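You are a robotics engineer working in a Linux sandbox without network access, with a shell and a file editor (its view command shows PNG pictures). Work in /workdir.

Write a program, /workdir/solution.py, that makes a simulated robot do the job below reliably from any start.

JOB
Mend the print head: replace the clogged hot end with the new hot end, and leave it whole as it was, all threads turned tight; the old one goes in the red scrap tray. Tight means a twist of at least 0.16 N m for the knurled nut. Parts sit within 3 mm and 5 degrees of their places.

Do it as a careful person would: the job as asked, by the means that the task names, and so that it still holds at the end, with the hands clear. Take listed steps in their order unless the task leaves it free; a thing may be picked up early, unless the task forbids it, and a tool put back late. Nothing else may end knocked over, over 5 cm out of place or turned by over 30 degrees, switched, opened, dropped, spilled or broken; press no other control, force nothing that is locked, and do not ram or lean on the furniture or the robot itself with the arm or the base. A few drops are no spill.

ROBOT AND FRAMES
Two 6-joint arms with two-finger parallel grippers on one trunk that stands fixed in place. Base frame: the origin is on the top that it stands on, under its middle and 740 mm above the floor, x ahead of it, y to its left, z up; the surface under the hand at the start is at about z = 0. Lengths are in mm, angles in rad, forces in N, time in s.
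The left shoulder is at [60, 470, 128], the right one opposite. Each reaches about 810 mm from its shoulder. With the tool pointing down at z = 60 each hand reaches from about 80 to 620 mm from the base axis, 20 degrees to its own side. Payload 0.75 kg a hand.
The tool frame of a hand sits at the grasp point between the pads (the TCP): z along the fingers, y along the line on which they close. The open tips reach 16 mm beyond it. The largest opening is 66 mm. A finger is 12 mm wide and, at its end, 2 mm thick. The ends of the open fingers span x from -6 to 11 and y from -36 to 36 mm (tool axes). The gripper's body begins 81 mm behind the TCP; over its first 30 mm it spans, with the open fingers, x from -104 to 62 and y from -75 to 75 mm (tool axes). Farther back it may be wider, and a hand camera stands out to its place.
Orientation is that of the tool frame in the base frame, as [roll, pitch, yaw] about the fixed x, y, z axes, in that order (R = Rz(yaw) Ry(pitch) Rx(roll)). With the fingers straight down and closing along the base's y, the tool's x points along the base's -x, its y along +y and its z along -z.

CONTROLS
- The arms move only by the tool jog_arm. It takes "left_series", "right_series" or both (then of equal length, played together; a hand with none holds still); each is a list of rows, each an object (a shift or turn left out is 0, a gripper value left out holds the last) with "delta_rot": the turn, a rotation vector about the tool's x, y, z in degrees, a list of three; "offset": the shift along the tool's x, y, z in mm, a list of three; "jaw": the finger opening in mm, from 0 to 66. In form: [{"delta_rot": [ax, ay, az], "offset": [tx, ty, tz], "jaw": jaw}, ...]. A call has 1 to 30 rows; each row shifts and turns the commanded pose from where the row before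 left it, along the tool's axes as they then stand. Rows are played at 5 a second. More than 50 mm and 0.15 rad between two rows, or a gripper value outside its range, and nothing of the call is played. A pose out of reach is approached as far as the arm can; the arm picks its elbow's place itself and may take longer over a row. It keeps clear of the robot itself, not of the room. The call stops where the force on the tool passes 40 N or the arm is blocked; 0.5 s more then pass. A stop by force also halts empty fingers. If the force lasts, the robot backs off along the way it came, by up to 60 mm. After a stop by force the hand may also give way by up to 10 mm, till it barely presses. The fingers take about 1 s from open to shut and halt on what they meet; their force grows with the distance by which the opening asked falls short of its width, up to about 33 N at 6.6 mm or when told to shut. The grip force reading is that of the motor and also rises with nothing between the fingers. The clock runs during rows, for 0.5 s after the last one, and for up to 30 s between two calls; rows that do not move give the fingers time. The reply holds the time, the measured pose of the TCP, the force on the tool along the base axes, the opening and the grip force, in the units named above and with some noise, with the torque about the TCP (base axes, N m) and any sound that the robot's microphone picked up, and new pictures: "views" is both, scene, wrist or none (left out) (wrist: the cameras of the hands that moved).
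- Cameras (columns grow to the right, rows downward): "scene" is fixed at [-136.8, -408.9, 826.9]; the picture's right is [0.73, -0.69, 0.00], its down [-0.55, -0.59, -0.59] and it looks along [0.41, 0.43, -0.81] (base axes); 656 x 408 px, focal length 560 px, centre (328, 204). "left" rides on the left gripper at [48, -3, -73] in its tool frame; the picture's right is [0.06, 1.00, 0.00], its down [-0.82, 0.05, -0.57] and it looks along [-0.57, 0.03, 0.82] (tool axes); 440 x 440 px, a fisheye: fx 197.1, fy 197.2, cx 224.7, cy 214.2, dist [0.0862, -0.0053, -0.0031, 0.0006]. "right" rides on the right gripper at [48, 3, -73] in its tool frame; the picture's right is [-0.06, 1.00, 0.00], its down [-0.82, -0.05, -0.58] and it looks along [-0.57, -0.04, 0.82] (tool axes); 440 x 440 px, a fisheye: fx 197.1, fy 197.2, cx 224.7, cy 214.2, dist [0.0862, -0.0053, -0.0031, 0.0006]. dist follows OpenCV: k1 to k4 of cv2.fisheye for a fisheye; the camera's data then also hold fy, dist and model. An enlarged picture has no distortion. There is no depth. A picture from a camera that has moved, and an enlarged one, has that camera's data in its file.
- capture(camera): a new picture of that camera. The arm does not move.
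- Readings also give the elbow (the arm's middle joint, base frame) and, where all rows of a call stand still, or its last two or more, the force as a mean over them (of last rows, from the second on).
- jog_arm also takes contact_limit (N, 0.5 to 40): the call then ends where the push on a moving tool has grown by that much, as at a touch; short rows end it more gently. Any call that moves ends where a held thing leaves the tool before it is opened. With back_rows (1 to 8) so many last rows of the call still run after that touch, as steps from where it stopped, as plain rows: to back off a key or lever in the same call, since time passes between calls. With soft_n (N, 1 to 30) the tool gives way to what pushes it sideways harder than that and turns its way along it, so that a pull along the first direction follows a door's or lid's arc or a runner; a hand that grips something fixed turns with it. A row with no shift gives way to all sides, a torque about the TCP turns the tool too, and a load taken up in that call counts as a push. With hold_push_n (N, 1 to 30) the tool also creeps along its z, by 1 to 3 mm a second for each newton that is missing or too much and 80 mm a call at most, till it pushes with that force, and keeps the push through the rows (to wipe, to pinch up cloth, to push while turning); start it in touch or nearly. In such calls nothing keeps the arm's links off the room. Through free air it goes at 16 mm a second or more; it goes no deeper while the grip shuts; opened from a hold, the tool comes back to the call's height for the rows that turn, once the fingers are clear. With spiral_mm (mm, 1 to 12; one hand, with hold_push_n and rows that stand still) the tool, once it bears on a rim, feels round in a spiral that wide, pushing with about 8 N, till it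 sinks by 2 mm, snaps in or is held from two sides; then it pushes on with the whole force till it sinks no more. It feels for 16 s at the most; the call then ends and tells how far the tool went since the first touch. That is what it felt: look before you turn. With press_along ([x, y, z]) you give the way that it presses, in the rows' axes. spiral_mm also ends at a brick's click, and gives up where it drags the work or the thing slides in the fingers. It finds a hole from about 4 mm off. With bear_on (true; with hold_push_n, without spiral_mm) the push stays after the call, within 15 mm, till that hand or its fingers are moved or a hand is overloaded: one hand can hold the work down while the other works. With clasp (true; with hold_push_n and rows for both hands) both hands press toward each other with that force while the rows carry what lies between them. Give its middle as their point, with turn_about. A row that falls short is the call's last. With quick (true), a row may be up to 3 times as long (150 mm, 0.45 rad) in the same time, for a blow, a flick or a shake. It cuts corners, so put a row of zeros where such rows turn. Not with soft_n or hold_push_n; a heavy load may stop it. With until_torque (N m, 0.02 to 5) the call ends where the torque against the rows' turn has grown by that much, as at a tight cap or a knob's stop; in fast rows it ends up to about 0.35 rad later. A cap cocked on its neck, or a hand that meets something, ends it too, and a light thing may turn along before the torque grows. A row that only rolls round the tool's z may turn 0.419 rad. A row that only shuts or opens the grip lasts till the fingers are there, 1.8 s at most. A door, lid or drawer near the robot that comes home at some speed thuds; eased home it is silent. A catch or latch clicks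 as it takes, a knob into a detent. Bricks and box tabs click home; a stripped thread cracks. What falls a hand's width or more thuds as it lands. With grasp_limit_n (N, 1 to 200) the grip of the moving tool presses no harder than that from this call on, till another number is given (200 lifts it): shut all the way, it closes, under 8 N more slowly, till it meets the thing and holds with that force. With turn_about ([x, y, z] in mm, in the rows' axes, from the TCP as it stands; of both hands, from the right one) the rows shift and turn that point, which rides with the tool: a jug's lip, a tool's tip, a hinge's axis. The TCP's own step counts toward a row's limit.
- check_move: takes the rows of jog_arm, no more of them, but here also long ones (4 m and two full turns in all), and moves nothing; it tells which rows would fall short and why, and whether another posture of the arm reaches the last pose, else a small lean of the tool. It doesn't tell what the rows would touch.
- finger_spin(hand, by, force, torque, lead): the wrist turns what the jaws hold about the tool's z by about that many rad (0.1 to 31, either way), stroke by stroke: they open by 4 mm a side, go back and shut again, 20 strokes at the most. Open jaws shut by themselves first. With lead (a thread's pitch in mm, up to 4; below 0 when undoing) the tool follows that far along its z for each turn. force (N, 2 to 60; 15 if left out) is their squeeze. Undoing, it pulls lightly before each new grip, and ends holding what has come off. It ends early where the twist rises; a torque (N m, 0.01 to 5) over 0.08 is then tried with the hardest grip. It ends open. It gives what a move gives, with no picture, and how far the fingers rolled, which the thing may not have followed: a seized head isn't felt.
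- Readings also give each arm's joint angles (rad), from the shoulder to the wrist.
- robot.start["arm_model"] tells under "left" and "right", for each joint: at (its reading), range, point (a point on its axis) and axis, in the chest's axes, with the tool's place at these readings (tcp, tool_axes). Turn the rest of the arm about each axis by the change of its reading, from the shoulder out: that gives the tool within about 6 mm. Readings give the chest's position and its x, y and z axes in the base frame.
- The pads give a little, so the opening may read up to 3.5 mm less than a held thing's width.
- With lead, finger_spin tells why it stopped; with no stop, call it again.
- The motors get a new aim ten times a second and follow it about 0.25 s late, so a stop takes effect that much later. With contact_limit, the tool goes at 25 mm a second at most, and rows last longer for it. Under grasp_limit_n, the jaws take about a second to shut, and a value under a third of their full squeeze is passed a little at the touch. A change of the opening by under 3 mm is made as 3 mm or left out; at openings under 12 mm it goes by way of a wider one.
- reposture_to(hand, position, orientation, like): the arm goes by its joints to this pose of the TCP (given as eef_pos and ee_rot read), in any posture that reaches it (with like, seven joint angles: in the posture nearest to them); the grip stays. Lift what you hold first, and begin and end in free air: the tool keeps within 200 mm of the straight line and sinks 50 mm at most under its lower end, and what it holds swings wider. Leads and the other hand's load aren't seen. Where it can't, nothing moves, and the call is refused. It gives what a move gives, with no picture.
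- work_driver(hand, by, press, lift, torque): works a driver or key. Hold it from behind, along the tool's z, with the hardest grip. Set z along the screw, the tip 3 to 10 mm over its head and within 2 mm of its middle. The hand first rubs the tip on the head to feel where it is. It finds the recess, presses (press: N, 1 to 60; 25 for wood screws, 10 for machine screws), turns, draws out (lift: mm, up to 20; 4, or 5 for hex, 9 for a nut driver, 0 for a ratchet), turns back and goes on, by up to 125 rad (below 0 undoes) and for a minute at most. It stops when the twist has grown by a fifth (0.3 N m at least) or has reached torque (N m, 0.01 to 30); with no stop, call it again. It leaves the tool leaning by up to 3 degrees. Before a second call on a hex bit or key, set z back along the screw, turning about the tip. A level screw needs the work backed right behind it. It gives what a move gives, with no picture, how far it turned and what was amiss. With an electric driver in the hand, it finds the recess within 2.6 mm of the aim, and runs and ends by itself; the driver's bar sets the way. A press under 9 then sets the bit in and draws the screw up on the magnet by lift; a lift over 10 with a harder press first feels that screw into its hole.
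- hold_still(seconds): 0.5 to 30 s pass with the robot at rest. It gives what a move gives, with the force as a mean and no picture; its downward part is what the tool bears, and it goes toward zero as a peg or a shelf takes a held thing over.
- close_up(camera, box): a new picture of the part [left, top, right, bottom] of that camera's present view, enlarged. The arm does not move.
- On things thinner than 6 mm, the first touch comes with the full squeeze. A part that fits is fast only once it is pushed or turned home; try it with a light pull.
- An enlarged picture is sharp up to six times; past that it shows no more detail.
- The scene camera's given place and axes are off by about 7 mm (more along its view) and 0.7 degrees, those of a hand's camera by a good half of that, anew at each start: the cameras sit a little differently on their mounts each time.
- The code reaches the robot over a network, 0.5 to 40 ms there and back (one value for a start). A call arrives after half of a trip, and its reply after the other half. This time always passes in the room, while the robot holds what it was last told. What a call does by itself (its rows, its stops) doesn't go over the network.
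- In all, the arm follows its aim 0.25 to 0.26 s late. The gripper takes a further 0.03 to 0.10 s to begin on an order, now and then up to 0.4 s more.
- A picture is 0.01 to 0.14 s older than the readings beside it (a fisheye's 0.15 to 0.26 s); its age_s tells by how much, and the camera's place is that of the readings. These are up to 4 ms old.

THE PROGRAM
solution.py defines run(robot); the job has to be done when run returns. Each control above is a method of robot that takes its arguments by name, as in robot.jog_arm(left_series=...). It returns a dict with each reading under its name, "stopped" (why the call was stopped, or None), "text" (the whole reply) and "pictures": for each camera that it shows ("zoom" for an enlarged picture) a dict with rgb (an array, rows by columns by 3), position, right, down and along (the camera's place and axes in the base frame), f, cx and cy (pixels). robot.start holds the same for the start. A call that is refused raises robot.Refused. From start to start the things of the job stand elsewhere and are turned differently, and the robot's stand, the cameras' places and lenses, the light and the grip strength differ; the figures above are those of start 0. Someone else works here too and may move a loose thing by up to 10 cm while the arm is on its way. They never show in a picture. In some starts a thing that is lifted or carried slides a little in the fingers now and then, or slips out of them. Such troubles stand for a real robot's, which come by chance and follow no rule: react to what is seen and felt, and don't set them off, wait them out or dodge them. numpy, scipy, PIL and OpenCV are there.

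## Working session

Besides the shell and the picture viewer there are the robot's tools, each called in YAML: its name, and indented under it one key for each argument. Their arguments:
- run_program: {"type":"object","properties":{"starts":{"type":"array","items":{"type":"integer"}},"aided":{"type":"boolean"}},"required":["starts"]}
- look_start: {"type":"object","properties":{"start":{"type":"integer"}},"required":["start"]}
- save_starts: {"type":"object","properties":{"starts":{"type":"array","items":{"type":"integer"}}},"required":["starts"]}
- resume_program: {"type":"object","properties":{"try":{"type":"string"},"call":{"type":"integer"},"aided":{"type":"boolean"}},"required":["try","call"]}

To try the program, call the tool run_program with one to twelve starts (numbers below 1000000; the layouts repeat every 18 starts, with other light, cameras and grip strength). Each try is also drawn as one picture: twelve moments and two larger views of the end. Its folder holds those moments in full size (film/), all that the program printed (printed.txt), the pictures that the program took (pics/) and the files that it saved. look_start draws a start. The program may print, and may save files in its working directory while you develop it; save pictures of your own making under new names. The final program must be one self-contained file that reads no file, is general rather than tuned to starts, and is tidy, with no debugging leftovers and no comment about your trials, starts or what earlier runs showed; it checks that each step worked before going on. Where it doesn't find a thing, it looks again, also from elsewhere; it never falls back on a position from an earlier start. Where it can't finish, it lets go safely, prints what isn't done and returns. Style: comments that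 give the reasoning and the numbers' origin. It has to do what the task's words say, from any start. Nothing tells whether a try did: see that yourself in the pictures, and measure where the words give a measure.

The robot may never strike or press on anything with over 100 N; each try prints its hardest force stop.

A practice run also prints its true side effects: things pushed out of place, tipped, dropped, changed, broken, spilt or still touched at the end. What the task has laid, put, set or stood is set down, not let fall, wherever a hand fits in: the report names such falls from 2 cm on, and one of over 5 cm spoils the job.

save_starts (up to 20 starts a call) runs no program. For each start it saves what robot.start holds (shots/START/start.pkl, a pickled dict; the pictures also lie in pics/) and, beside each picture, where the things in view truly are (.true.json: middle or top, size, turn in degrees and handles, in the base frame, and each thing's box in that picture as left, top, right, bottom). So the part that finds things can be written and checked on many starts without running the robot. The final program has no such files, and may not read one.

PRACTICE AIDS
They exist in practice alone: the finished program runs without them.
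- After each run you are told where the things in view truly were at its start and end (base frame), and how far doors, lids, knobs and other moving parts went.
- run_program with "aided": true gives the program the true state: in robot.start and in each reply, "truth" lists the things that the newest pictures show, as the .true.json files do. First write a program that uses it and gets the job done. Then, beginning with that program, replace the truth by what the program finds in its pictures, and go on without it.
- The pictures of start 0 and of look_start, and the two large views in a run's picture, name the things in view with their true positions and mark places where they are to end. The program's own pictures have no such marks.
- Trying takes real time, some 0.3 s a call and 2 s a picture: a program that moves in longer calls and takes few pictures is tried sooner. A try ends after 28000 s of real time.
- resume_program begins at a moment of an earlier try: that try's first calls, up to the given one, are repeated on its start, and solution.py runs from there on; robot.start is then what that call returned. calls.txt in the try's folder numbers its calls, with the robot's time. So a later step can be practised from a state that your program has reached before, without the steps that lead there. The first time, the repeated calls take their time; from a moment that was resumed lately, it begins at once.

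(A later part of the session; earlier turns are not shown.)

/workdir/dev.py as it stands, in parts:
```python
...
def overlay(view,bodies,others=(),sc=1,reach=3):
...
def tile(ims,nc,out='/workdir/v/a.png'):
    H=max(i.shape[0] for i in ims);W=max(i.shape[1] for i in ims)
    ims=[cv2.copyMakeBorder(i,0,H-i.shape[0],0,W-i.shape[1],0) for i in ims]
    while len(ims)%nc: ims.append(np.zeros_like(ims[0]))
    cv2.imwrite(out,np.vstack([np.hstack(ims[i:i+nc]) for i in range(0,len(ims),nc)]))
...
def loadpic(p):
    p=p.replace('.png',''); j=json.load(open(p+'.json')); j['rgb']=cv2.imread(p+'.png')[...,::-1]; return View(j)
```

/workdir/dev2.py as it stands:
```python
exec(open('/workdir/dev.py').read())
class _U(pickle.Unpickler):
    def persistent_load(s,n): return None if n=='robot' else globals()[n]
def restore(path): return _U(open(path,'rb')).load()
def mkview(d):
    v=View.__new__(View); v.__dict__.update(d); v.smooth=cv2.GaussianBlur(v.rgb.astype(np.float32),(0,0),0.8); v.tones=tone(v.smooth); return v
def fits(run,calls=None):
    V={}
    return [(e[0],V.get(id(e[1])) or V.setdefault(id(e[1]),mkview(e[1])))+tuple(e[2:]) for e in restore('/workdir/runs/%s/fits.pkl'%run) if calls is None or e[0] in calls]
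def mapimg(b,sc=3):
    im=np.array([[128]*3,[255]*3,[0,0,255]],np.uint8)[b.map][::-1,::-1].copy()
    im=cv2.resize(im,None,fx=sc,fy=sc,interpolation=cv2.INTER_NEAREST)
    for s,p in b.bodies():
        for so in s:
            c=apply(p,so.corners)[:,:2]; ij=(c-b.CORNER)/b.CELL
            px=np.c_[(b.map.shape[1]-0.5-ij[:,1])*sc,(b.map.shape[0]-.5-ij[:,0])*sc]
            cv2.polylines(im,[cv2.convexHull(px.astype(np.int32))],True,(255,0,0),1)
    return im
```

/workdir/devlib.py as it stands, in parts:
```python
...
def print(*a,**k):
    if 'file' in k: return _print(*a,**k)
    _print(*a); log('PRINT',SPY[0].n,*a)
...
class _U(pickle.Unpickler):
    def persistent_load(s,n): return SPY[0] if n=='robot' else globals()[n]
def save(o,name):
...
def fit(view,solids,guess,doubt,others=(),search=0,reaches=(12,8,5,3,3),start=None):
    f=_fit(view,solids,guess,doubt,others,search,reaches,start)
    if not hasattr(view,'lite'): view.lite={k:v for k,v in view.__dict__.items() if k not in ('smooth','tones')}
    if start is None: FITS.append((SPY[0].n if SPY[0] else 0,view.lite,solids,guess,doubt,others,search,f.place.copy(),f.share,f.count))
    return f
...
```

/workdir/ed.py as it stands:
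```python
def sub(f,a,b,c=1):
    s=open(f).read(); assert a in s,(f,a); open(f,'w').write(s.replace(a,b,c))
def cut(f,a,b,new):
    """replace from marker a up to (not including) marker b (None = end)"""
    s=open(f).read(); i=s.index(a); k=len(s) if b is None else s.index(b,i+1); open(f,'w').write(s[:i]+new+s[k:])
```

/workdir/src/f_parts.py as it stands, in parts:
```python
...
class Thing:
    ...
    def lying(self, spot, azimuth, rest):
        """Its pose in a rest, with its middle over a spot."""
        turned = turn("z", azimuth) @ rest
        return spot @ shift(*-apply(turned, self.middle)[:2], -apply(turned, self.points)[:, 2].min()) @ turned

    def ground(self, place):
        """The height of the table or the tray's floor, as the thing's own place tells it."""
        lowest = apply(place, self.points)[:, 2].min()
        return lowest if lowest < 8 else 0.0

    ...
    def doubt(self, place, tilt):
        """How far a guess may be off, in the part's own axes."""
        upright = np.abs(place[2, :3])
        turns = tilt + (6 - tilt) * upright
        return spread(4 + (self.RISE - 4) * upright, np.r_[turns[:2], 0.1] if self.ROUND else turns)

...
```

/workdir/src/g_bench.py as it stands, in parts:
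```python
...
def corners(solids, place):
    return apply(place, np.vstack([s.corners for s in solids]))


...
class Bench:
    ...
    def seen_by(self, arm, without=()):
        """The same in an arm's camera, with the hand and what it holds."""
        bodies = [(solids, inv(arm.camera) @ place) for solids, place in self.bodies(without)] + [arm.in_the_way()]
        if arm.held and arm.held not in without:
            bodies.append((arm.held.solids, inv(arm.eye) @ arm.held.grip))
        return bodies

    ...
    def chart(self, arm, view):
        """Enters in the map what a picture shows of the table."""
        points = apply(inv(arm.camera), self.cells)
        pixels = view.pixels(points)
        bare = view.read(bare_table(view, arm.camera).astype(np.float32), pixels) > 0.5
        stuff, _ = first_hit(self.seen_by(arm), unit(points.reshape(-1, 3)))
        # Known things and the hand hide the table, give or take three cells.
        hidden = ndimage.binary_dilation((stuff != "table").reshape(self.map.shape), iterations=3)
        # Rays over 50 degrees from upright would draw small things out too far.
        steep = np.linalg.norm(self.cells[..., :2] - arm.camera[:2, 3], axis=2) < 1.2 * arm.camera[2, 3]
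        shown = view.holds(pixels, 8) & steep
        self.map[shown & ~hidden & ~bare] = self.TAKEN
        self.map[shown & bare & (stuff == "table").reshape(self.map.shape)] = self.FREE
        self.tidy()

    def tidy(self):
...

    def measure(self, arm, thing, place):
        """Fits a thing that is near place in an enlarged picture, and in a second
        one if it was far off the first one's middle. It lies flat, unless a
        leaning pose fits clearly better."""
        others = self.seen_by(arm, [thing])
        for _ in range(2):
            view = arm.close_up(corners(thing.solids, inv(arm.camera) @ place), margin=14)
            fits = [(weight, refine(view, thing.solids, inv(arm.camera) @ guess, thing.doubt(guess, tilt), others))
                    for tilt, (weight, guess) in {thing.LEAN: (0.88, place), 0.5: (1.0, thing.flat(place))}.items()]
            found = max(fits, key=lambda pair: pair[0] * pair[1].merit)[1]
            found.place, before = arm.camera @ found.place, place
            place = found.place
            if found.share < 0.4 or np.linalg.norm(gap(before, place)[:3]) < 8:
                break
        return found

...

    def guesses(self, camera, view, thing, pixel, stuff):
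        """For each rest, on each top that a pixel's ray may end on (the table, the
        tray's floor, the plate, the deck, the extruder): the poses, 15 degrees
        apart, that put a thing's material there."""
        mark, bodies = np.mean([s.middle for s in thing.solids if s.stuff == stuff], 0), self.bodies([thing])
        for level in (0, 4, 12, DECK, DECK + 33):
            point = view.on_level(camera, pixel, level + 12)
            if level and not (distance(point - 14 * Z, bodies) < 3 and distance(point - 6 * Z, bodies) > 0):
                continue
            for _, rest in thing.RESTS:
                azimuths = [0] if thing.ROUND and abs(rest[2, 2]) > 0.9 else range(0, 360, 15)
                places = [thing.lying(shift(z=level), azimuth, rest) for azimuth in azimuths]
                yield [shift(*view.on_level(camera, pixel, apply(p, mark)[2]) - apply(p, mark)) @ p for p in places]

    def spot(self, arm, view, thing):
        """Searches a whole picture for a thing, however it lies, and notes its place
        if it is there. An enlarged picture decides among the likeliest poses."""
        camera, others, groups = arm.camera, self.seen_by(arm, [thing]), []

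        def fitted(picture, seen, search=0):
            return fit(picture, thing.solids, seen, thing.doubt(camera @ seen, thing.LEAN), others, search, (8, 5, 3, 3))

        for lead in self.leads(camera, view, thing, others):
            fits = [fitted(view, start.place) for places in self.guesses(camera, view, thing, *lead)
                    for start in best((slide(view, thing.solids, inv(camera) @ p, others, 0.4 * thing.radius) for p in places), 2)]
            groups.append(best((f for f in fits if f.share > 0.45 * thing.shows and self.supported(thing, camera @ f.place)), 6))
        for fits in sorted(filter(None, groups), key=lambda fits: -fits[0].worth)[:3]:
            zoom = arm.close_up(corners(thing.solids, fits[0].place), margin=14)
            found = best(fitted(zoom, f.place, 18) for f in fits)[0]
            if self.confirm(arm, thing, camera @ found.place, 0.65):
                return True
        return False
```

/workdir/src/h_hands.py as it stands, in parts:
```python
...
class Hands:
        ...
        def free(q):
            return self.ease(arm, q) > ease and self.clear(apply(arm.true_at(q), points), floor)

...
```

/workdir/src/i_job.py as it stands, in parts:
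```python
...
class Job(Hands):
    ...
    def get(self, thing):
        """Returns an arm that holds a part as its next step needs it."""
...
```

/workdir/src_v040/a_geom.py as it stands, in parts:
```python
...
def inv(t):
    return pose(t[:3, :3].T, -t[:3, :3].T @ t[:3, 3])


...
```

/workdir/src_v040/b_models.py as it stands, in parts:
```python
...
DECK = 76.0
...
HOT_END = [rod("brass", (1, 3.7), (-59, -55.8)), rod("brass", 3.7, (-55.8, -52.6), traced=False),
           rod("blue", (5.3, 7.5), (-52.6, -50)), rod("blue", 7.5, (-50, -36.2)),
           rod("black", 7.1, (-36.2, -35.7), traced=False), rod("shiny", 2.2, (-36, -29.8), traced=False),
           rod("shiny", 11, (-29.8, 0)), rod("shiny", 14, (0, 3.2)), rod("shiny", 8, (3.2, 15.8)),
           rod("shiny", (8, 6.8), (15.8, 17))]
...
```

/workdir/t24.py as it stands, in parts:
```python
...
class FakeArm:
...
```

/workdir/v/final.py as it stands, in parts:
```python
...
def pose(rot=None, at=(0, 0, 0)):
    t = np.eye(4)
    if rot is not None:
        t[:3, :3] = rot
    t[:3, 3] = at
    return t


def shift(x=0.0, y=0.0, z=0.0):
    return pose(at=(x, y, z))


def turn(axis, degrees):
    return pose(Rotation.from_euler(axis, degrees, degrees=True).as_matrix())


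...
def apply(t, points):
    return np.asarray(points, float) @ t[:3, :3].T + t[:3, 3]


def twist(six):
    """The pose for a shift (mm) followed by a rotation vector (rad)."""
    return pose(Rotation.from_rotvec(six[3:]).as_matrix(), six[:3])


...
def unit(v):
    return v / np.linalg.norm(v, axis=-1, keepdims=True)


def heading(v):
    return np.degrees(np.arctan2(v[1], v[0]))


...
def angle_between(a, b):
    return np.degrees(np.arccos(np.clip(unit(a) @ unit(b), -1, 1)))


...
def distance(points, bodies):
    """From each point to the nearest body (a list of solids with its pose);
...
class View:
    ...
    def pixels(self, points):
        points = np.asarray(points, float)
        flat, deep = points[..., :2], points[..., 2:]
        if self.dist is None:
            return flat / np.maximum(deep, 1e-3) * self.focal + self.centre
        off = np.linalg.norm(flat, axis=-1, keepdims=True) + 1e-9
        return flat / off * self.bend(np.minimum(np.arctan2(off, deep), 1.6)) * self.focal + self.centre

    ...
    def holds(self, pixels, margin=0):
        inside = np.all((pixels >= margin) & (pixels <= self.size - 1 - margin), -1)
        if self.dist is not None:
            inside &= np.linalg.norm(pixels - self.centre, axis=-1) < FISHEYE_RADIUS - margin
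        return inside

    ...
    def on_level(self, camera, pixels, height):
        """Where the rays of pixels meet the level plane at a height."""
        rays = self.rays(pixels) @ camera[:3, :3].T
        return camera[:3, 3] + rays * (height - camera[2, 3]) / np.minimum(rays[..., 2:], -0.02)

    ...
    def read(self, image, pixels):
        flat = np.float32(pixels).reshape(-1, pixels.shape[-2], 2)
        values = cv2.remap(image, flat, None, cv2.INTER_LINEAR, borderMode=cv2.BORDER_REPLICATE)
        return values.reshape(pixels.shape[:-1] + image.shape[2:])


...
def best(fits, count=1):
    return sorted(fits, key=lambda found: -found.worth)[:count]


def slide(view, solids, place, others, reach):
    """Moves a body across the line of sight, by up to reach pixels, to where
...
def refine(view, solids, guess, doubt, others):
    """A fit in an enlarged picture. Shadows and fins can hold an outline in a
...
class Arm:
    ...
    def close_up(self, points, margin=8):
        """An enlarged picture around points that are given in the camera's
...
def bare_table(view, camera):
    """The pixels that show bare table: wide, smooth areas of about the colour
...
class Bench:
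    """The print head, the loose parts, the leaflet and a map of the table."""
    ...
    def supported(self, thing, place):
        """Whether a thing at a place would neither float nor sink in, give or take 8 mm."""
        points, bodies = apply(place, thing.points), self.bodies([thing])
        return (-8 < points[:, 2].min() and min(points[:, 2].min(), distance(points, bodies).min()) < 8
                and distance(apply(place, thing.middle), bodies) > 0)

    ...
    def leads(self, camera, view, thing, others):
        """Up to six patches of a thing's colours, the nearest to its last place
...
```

View /workdir/v/a.png

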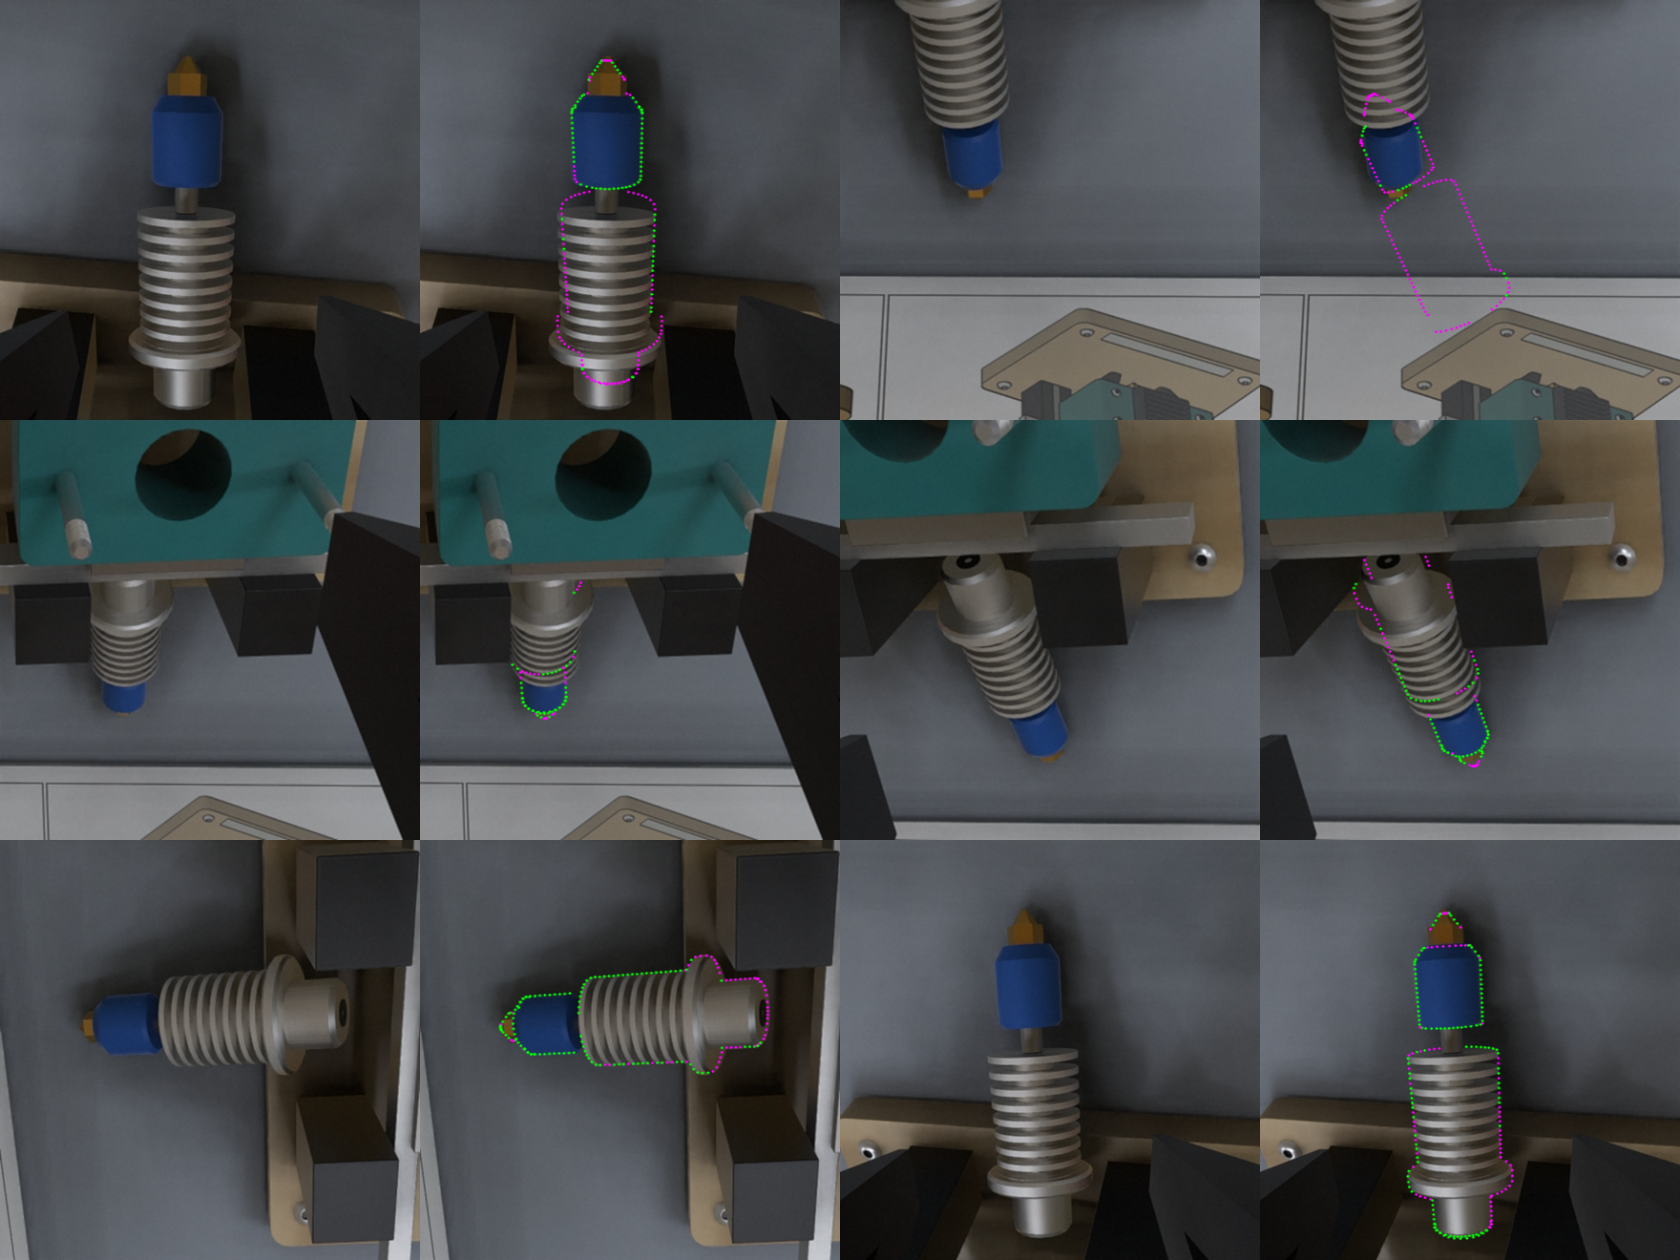

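```bash
cd /workdir && cat > t35.py <<'E'
exec(open('dev2.py').read())
ims=[]
for r in sys.argv[1:]:
    J,n=restore('runs/%s.pkl'%r); ims.append(mapimg(J.bench,2))
tile(ims,3)
E
python3 t35.py 042_start112/ck_s3 042_start112/ck_s4 042_start112/ck_s5 042_start112/ck_s6 042_start112/ck_s8 041_start103/ck_s4 041_start103/ck_s5 041_start103/ck_s6; ls runs/042_start112/pics | head -5; ls runs/042_start112/pics | wc -l; grep -n "release\|take\|==" runs/042_start112/log.txt | head -30
```

```text
000_left.json
000_left.png
000_right.json
000_right.png
000_scene.json
166
7:== s1 call 14 t 19
26:  82 take right knurled nut w23.6 cost 0.0 at [ 236. -117.  117.]
28:  92 release knurled nut at [ 138.2 -262.7   -0.7]
30:== s2 call 93 t 160
49:  162 take right knurled nut w23.6 cost 0.0 at [237. -61. 118.]
51:  173 release knurled nut at [  90.3 -226.1   -0.7]
53:== s3 call 174 t 297
57:  180 take right extruder w55.4 cost 0.0 at [237. -87.  76.]
60:  188 release extruder at [121.4  76.9   0.5]
62:== s4 call 189 t 324
66:  199 take right clogged hot end w14.5 cost 0.0 at [237. -87.  76.]
70:  208 release clogged hot end at [ 253.3 -204.3   17.3]
72:== s5 call 209 t 364
77:  217 take right new hot end w20.6 cost 0.0 at [ 112. -123.   13.]
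80:  227 release new hot end at [ 304.5 -306.4   12. ]
86:  239 take right new hot end w14.4 cost 0.0 at [ 306. -306.   12.]
100:  258 release new hot end at [237.5 -85.5  76.4]
102:== s6 call 261 t 458
108:  276 take right extruder w55.4 cost 0.0 at [122.  77.   0.]
120:  296 release extruder at [236.9 -86.9  76.1]
122:== s7 call 299 t 510
127:  308 take right knurled nut w23.8 cost 0.0 at [ 138. -263.   -1.]
158:== s8 call 411 t 678
168:  433 take right knurled nut w23.6 cost 0.0 at [  90. -227.   -1.]
206:== s9 call 568 t 910
210:== s10 call 577 t 916
```

View /workdir/v/a.png

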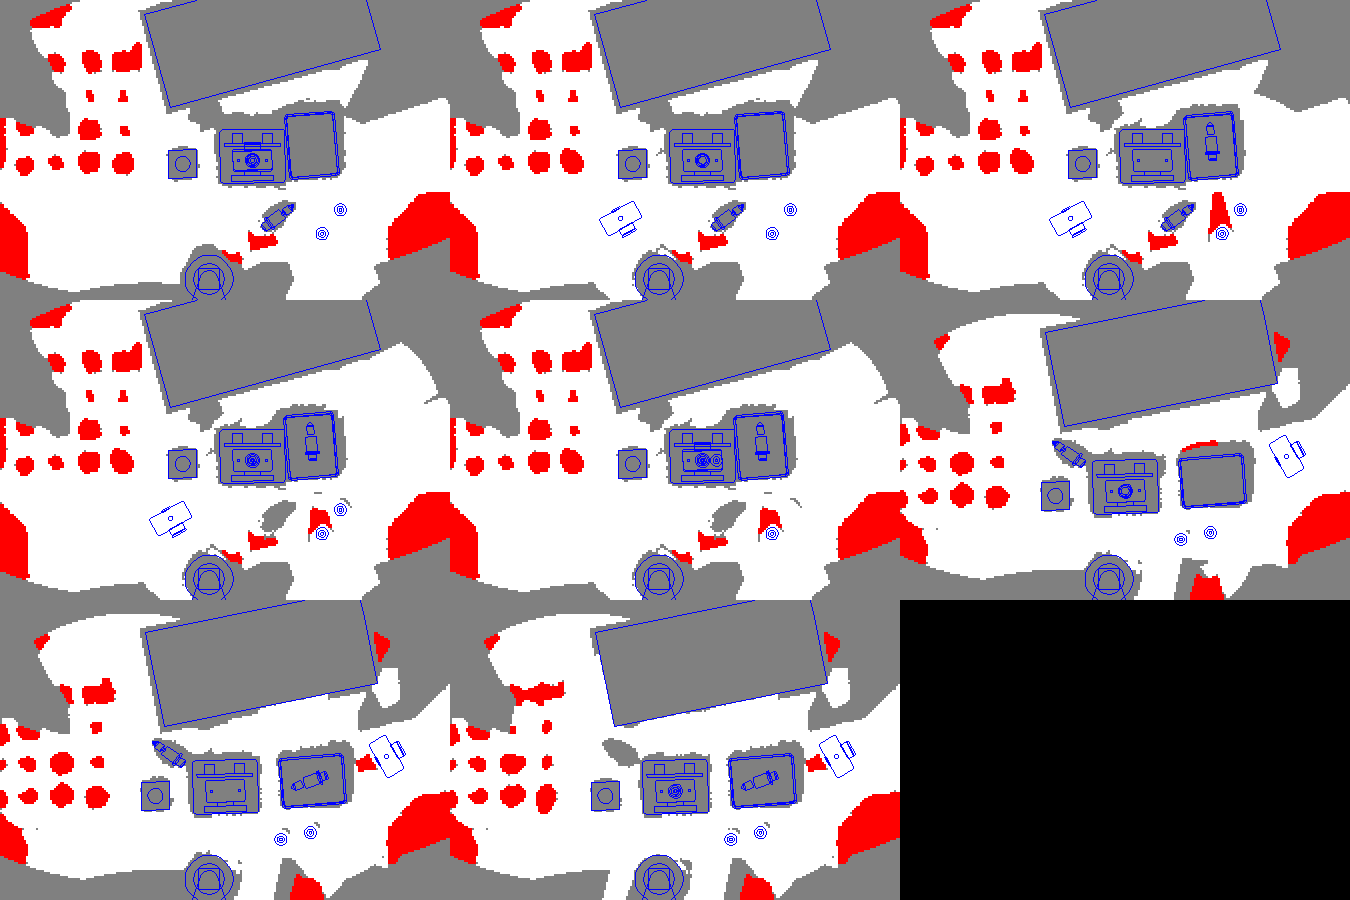

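```bash
cd /workdir && grep -n "capture" runs/042_start112/calls.txt | head -22 | cut -c1-60 | tr '\n' ';'; ls runs/042_start112/pics | grep -v "json\|zoom" | tr '\n' ' '; grep -n "def load\|def overlay\|def tile" -A6 dev.py | head -40
```

```text
4:4 4.8 s capture;13:13 18.9 s capture;86:86 150.7 s capture;165:165 285.1 s capture;183:183 315.4 s capture;202:202 354.8 s capture;212:212 379.2 s capture;220:220 392.2 s capture;231:231 411.9 s capture;263:263 464.2 s capture;301:301 516.1 s capture;413:413 698.6 s capture;417:417 703.0 s capture;422:422 714.2 s capture;000_left.png 000_right.png 000_scene.png 004_right.png 015_left.png 107_right.png 197_right.png 217_right.png 238_right.png 249_right.png 257_right.png 269_right.png 304_right.png 344_right.png 461_right.png 465_right.png 471_right.png 9:def overlay(view,bodies,others=(),sc=1,reach=3):
10-    im=cv2.resize(view.rgb,None,fx=sc,fy=sc,interpolation=cv2.INTER_CUBIC)[...,::-1].copy()
11-    for k,(s,p) in enumerate(bodies):
12-        o=Outline(view,s,p,list(others)+[b for j,b in enumerate(bodies) if j!=k])
13-        if len(o.points)==0: continue
14-        t,l=o.match(view,p,reach); px=view.pixels(apply(p,o.points))
15-        e=np.abs(np.sum((px-t)*o.normals,1))
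--
19:def tile(ims,nc,out='/workdir/v/a.png'):
20-    H=max(i.shape[0] for i in ims);W=max(i.shape[1] for i in ims)
21-    ims=[cv2.copyMakeBorder(i,0,H-i.shape[0],0,W-i.shape[1],0) for i in ims]
22-    while len(ims)%nc: ims.append(np.zeros_like(ims[0]))
23-    cv2.imwrite(out,np.vstack([np.hstack(ims[i:i+nc]) for i in range(0,len(ims),nc)]))
24-def readpose(r,side): return pose(Rotation.from_euler('xyz',r[side+'_ee_rot']).as_matrix(),r[side+'_eef_pos'])
25:def loadpic(p):
26-    p=p.replace('.png',''); j=json.load(open(p+'.json')); j['rgb']=cv2.imread(p+'.png')[...,::-1]; return View(j)
```

```bash
cd /workdir && cat > t36.py <<'E'
exec(open('dev2.py').read())
ims=[]
for r in sys.argv[1:]:
    v=loadpic('runs/'+r); m=bare_table(v,v.told); im=v.rgb[...,::-1].copy(); im=np.clip(im*1.4,0,255).astype(np.uint8); o=im.copy(); o[~m,2]=255
    ims+=[im,o]
tile(ims,4)
E
p=$(ls runs/041_start103/pics | grep "_right.png" | tr '\n' ' '); echo $p; python3 t36.py 042_start112/pics/238_right 042_start112/pics/004_right 042_start112/pics/107_right 041_start103/pics/$(echo $p | cut -d' ' -f6)
```

```text
000_right.png 004_right.png 120_right.png 225_right.png 243_right.png 267_right.png 277_right.png 292_right.png 297_right.png 366_right.png 371_right.png 375_right.png 411_right.png 521_right.png
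```

View /workdir/v/a.png

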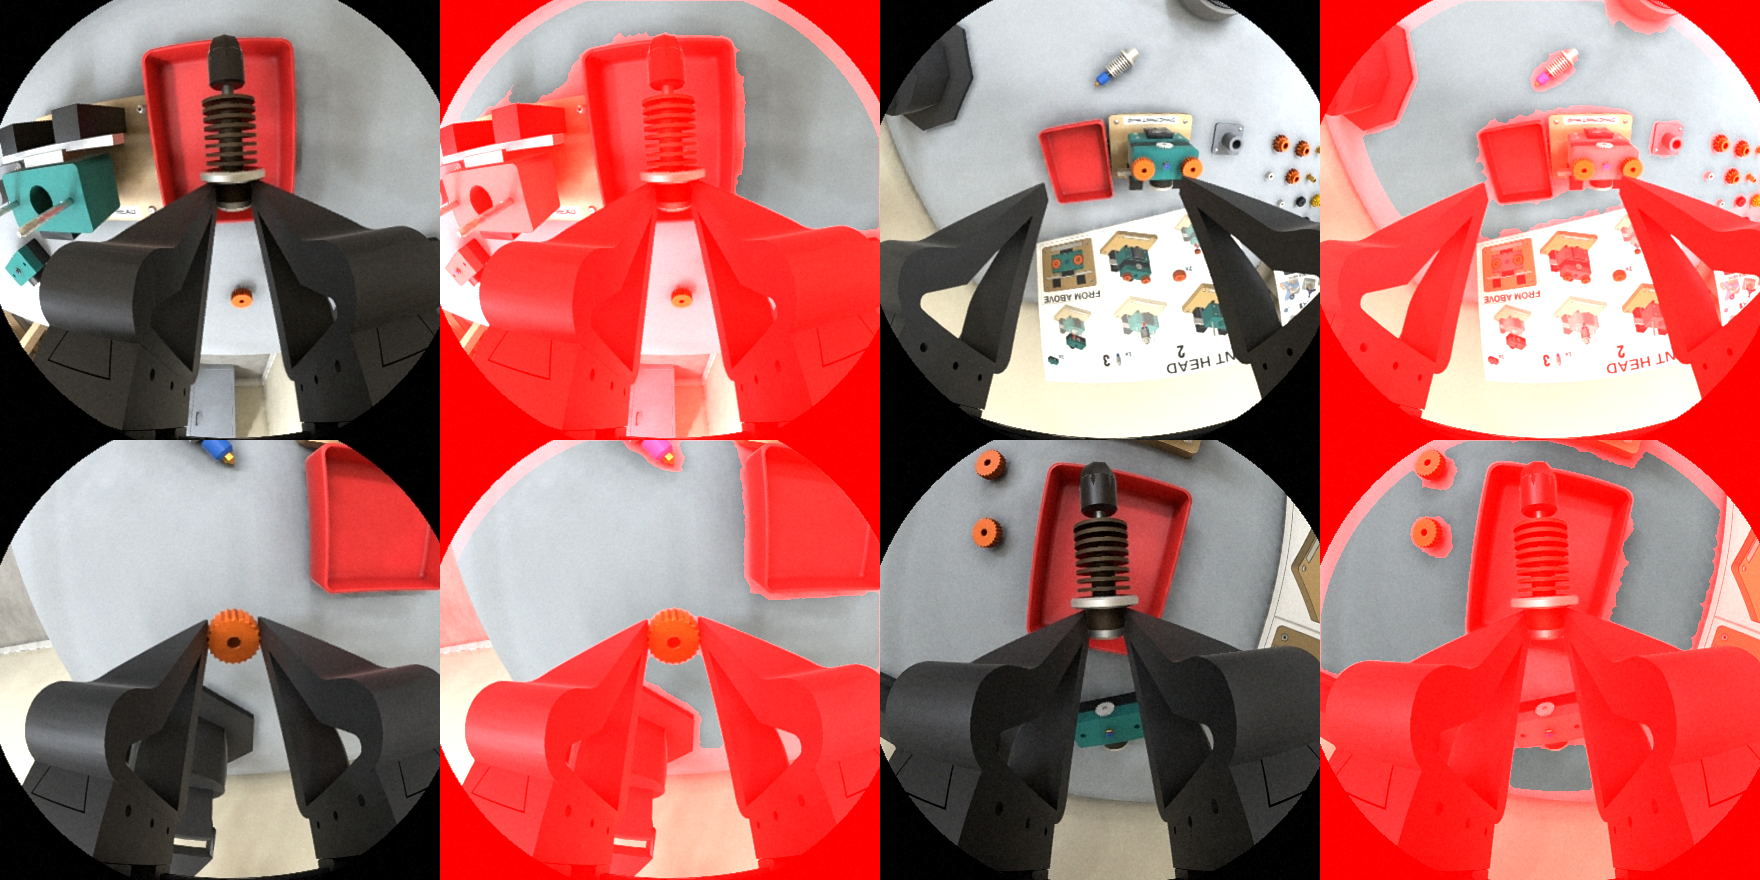

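```bash
cd /workdir && cat > /tmp/p.py <<'E'
from ed import *
sub('src/g_bench.py','''        shown = view.holds(pixels, 8) & steep
''','''        shown = view.holds(pixels, 8) & steep
        if arm.held:
            # The strip between shut fingers is cut off from the table, and can't be told to be of it.
            shown &= pixels[..., 1] < view.pixels(inv(arm.eye)[:3, 3])[1]
''')
sub('src/g_bench.py','''    def measure(self, arm, thing, place):
        """Fits a thing that is near place in an enlarged picture, and in a second
        one if it was far off the first one's middle. It lies flat, unless a
        leaning pose fits clearly better."""
        others = self.seen_by(arm, [thing])
        for _ in range(2):
            view = arm.close_up(corners(thing.solids, inv(arm.camera) @ place), margin=14)
            fits = [(weight, refine(view, thing.solids, inv(arm.camera) @ guess, thing.doubt(guess, tilt), others))
                    for tilt, (weight, guess) in {thing.LEAN: (0.88, place), 0.5: (1.0, thing.flat(place))}.items()]
            found = max(fits, key=lambda pair: pair[0] * pair[1].merit)[1]
''','''    def propped(self, thing, place, level):
        """How a thing would lean where, lying flat on a level, it would cut into
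        others: that side is raised, by up to 32 degrees, until it is about free."""
        bodies, points = self.bodies([thing]), apply(place, thing.points)
        inside, middle = distance(points, bodies) < -2, apply(place, thing.middle)
        if not inside.any():
            return None
        axis = unit(np.cross(points[inside].mean(0) - middle, Z) + 1e-9)
        poses = [thing.lying(shift(*middle[:2], level), 0, twist(np.r_[0, 0, 0, axis * np.radians(degrees)]) @ pose(place[:3, :3]))
                 for degrees in range(4, 33, 4)]
        cuts = np.array([np.sum(distance(apply(p, thing.points), bodies) < -1) for p in poses])
        return poses[np.argmax(cuts <= cuts.min() + 0.1 * inside.sum())]

    def measure(self, arm, thing, place):
        """Fits a thing that is near place in an enlarged picture, and in a second
        one if it was far off the first one's middle. It lies flat, unless a
        leaning pose fits clearly better."""
        others = self.seen_by(arm, [thing])
        for _ in range(2):
            view = arm.close_up(corners(thing.solids, inv(arm.camera) @ place), margin=14)
            flat = thing.flat(place)
            guesses = [(1.0, flat, 0.5), (0.88, place, thing.LEAN), (0.88, self.propped(thing, flat, thing.ground(flat)), thing.LEAN)]
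            fits = [(weight, refine(view, thing.solids, inv(arm.camera) @ guess, thing.doubt(guess, tilt), others))
                    for weight, guess, tilt in guesses if guess is not None]
            found = max(fits, key=lambda pair: pair[0] * pair[1].merit)[1]
''')
cut('src/g_bench.py','    def guesses(self','    def spot(self','''    def guesses(self, camera, view, thing, pixel, stuff):
        """For each rest, on each top that a pixel's ray may end on (the table, the
        tray's floor, the plate, the deck, the extruder): the poses, 15 degrees
        apart, that put a thing's material there, flat or propped up."""
        mark, bodies = np.mean([s.middle for s in thing.solids if s.stuff == stuff], 0), self.bodies([thing])

        def at_pixel(place):
            return shift(*view.on_level(camera, pixel, apply(place, mark)[2]) - apply(place, mark)) @ place

        for level in (0, 4, 12, DECK, DECK + 33):
            point = view.on_level(camera, pixel, level + 12)
            if level and not (distance(point - 14 * Z, bodies) < 3 and distance(point - 6 * Z, bodies) > 0):
                continue
            for _, rest in thing.RESTS:
                azimuths = [0] if thing.ROUND and abs(rest[2, 2]) > 0.9 else range(0, 360, 15)
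                flat = [at_pixel(thing.lying(shift(z=level), azimuth, rest)) for azimuth in azimuths]
                yield flat
                yield [at_pixel(p) for p in (self.propped(thing, place, level) for place in flat) if p is not None]

''')
E
python3 /tmp/p.py; cat t25.py | head -50
```

```text
# overlays of spot's last measure: t25.py s:k:view ...
exec(open('t24.py').read().replace("__name__=='__main__'","False"))
ims=[]
for a in sys.argv[1:]:
    s,k,vi=map(int,a.split(':')); b,t,views=list(load(s))[k]; side,cam,way,vd,zs,T=views[vi]
    v=mkview(vd); arm=FakeArm(cam,way,v,[mkview(z[2]) for z in zs]); t.place=None; R=[]
    def mm(arm,t,p):
        f=Bench.measure(b,arm,t,p); R.append((f,p)); return f
    b.measure=mm; ok=b.spot(arm,v,t)
    if R:
        f,p=R[0]; seen=inv(cam)@f.place; z=arm.close_up(corners(t.solids,inv(cam)@p)); im=overlay(z,[(t.solids,seen)],b.seen_by(arm,[t]))
        P=apply(f.place,t.points); print(a,ok,'%.2f m%.2f n%d'%(f.share,f.merit,f.count),'tilt %.0f->%.0f'%(angle_between(p[:3,2],Z),angle_between(f.place[:3,2],Z)),'low %.1f'%P[:,2].min(),'near %.1f'%distance(P,b.bodies([t])).min())
    else: im=v.rgb[...,::-1]
    k=400/max(im.shape); im=cv2.resize(im,None,fx=k,fy=k,interpolation=cv2.INTER_AREA); cv2.putText(im,a,(5,20),0,.6,(0,255,255),2); ims.append(im)
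tile(ims,4)
```

```bash
cd /workdir && cat t24.py; head -8 dev.py
```

```text
# offline test of spot / seen_in_guide on the injected drops (run 037)
import pickle
exec(open('dev2.py').read())
class _U(pickle.Unpickler):
    def persistent_load(s,n): return None if n=='robot' else globals().get(n,Thing)
class FakeArm:
    def __init__(s,cam,way,view,zooms): s.camera=cam; s.way=way; s.view=view; s.zooms=zooms; s.held=None; s.far=0
    def in_the_way(s): return s.way
    def close_up(s,points,margin=8):
        for z in s.zooms:
            if z.holds(z.pixels(points.mean(0)),0.3*z.size.min()): return z
        s.far+=1
        # no true close-up there: blow up the whole picture
        c=points.mean(0); R=Rotation.align_vectors([c,[0,1,0]],[[0,0,1],[0,1,0]],[1e3,1])[0].as_matrix()
        v=View.__new__(View); v.size=np.array([440,440]); v.dist=None; v.centre=np.array([219.5,219.5]); r=np.linalg.norm(points-c,axis=1).max()+15
        v.focal=np.ones(2)*220*np.linalg.norm(c)/r; v.centre=v.centre-v.focal*c[:2]/c[2]
        px=np.stack(np.meshgrid(np.arange(440),np.arange(440)),-1); v.rgb=s.view.read(s.view.rgb,s.view.pixels(v.rays(px)))
        return mkview(v.__dict__)
def load(s):
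    for i,old,views in _U(open('runs/037_start%d/drops.pkl'%s,'rb')).load():
        b=Bench(); b.head,b.leaflet,b.map,b.to_clutter=old.head,old.leaflet,old.map,old.to_clutter; b.to_kit=old.to_clutter
        for t,o in zip(b.things,old.things): t.place,t.last_place=o.place,o.last_place
        yield b,b.things[i],views
if __name__=='__main__':
  for s in map(int,sys.argv[1].split(',')):
    for k,(b,t,views) in enumerate(load(s)):
        if len(sys.argv)>2 and str(k) not in sys.argv[2]: continue
        out=[]; last=t.last_place
        for vi,(side,cam,way,vd,zs,T) in enumerate(views):
            v=mkview(vd); arm=FakeArm(cam,way,v,[mkview(z[2]) for z in zs]); t.place=None; t.last_place=last; t0=time.time(); M=[]
            om=Bench.measure
            def mm(self,*a): f=om(self,*a); M.append(f.share); return f
            b.measure=lambda *a:mm(b,*a)
            g=vi==0 and b.seen_in_guide(arm,t); ok=g or b.spot(arm,v,t)
            if ok:
                c=apply(t.place,t.middle); q=min(zs,key=lambda z:np.linalg.norm(z[1]-c),default=None)
                out.append('%s%s e%.0f t%.0f/%s'%('G' if g else '',' '.join('%.2f'%m for m in M),np.linalg.norm(q[1]-c) if q else -1,angle_between(t.place[:3,2],Z),q and q[0]['tilt']))
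            else: out.append('NO(%d) %s'%(len(zs),' '.join('%.2f'%m for m in M)))
            out[-1]+=' %.0fs'%(time.time()-t0)
        print(s,k,t.name[:7],' | '.join(out),flush=True)
import pickle,glob,sys,time,json
exec(open('/workdir/src/a_geom.py').read())
import os
if os.path.exists('/workdir/src/b_models.py'): exec(open('/workdir/src/b_models.py').read())
exec(open('/workdir/src/c_vision.py').read())
for _f in sorted(glob.glob("/workdir/src/[d-"+os.environ.get("UPTO","z")+"]_*.py")): exec(open(_f).read())
np.set_printoptions(precision=2,suppress=True,linewidth=200)
def deg6(v): return np.r_[v[:3],np.degrees(v[3:])]
```

```bash
cd /workdir && cat > t37.py <<'E'
# spot on all fisheye views of a run in which the hot end was searched; zooms = the run's real ones (same camera) or blown up
exec(open('t24.py').read().replace("__name__=='__main__'","False").replace("globals().get(n,Thing)","globals()[n]"))
run,ck,lo,hi=sys.argv[1:5]
J,_=restore('runs/%s/%s.pkl'%(run,ck)); b=J.bench; t=b.new; last=t.place
F=fits(run,range(int(lo),int(hi)))
V={}
for f in F:
    if f[2] is not None and len(f[2])==len(HOT_END) and f[2][0].stuff=='brass' and len(f[5]): V.setdefault(f[0],f)
cams={c:inv(f[5][0][1]) for c,f in V.items()}
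def rep(p): return '%s tilt %.0f az %.0f'%((inv(b.head)@p)[:3,3].round(),angle_between(p[:3,2],Z),heading(p[:3,2]))
for c,f in V.items():
    zs=[g[1] for k,g in V.items() if g[1].dist is None and np.abs(cams[k]-cams[c]).max()<2.5]
    arm=FakeArm(cams[c],f[5][-1],f[1],zs); t0=time.time(); t.last_place=last
    if f[1].dist is not None:
        t.place=None; M=[]
        b.measure=lambda *a:(lambda r:(M.append(round(r.share,2)),r)[1])(Bench.measure(b,*a))
        ok=b.spot(arm,f[1],t); print(c,'spot',ok,[float(m) for m in M],ok and rep(t.place),'far',arm.far,'%.0fs'%(time.time()-t0),flush=True)
    elif c in (253,):
        r=Bench.measure(b,arm,t,last); print(c,'measure %.2f'%r.share,rep(last),'->',rep(r.place),'%.0fs'%(time.time()-t0),flush=True)
E
export OMP_NUM_THREADS=1; (timeout 560 python3 t37.py 042_start106 ck_s5 250 318 > v/o1.txt 2>&1 & timeout 560 python3 t37.py 042_start106 ck_s1 0 24 > v/o2.txt 2>&1; wait); cat v/o1.txt v/o2.txt
```

```text
253 measure 0.69 [56. -8. 12.] tilt 84 az -171 -> [59. -4. 25.] tilt 69 az -176 11s
257 spot False [0.2] False far 1 6s
261 spot False [0.34] False far 0 6s
265 spot True [0.92] [64. -3. 18.] tilt 68 az -176 far 1 7s
273 spot True [0.74] [59. -4. 24.] tilt 68 az -176 far 0 6s
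278 spot True [0.89] [59. -5. 23.] tilt 69 az -176 far 0 3s
285 spot False [0.18] False far 2 5s
297 spot False [0.23] False far 1 6s
301 spot False [0.65] False far 0 4s
306 spot False [0.31] False far 1 6s
310 spot True [0.7] [59. -3. 24.] tilt 69 az -176 far 0 6s
7 spot True [0.98] [58. -5. 26.] tilt 67 az -176 far 0 8s
21 spot True [0.73] [55. -8. 15.] tilt 84 az -171 far 0 13s
```

```bash
cd /workdir && cat > t38.py <<'E'
exec(open('t24.py').read().replace("__name__=='__main__'","False").replace("globals().get(n,Thing)","globals()[n]"))
J,_=restore('runs/042_start106/ck_s5.pkl'); b=J.bench; t=b.new
true=b.head@shift(59,-4,24.5)@turn('z',-176)@turn('y',69)
ims=[]
for c in map(int,sys.argv[1:]):
    f=[f for f in fits('042_start106',[c]) if f[2][0].stuff=='brass'][0]; cam=inv(f[5][0][1]); v=f[1]; seen=inv(cam)@true
    r=fit(v,t.solids,seen,t.doubt(true,5),f[5],0,(8,5,3,3)); print(c,'true-fit share %.2f worth %.1f'%(r.share,r.worth),b.supported(t,cam@r.place))
    arm=FakeArm(cam,f[5][-1],v,[]); others=b.seen_by(arm,[t]); t.place=None
    for lead in b.leads(cam,v,t,others):
        R=[fit(v,t.solids,s.place,t.doubt(cam@s.place,5),others,0,(8,5,3,3)) for ps in b.guesses(cam,v,t,*lead) for s in best((slide(v,t.solids,inv(cam)@p,others,0.4*t.radius) for p in ps),2)]
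        print('  lead',lead[0].round(),['%.2f/%.1f t%.0f az%.0f %d'%(q.share,q.worth,angle_between((cam@q.place)[:3,2],Z),heading((cam@q.place)[:3,2]),b.supported(t,cam@q.place)) for q in best(R,4)])
    im=overlay(v,[(t.solids,r.place)],others,sc=4); p=(v.pixels(apply(seen,t.middle))*4).astype(int); im=cv2.copyMakeBorder(im,200,200,200,200,0); ims.append(im[p[1]:p[1]+400,p[0]:p[0]+400])
tile(ims,4)
E
OMP_NUM_THREADS=1 python3 t38.py 257 261 285 297 301 306 21
```

```text
257 true-fit share 0.59 worth 2.7 True
  lead [228. 141.] ['0.57/2.6 t66 az-177 1', '0.62/2.1 t84 az28 1', '0.51/0.7 t57 az151 1', '0.42/0.1 t85 az-62 1']
261 true-fit share 0.67 worth 2.7 True
  lead [206. 128.] ['0.71/4.0 t83 az-164 1', '0.62/2.8 t59 az-169 1', '0.56/1.7 t84 az1 1', '0.60/1.7 t54 az-28 1']
285 true-fit share 0.81 worth 1.1 True
  lead [314. 176.] ['0.89/1.7 t59 az-46 1', '0.00/-0.7 t84 az105 1', '0.00/-0.9 t84 az-120 1', '0.00/-30.0 t52 az-149 0']
297 true-fit share 0.57 worth 2.6 True
  lead [227. 142.] ['0.56/2.5 t67 az-177 1', '0.64/2.3 t84 az27 1', '0.56/0.6 t56 az151 1', '0.45/0.1 t85 az137 1']
301 true-fit share 0.64 worth 2.5 True
  lead [204. 127.] ['0.70/3.7 t83 az-163 1', '0.53/1.9 t59 az-167 1', '0.55/1.2 t54 az-28 1', '0.41/0.4 t85 az1 1']
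306 true-fit share 0.51 worth 2.5 True
  lead [224. 150.] ['0.54/2.9 t66 az-177 1', '0.47/1.0 t83 az1 1', '0.50/0.3 t51 az147 1', '0.46/0.2 t84 az63 1']
21 true-fit share 0.84 worth 2.7 True
  lead [180. 183.] ['0.76/2.5 t66 az180 1', '0.61/2.1 t84 az-166 1', '0.63/1.8 t67 az-166 1', '0.59/1.4 t83 az179 1']
  lead [142. 137.] ['0.75/2.5 t82 az30 1', '0.75/2.3 t97 az-119 1', '0.59/0.8 t84 az-150 1', '0.48/0.6 t85 az-135 1']
```

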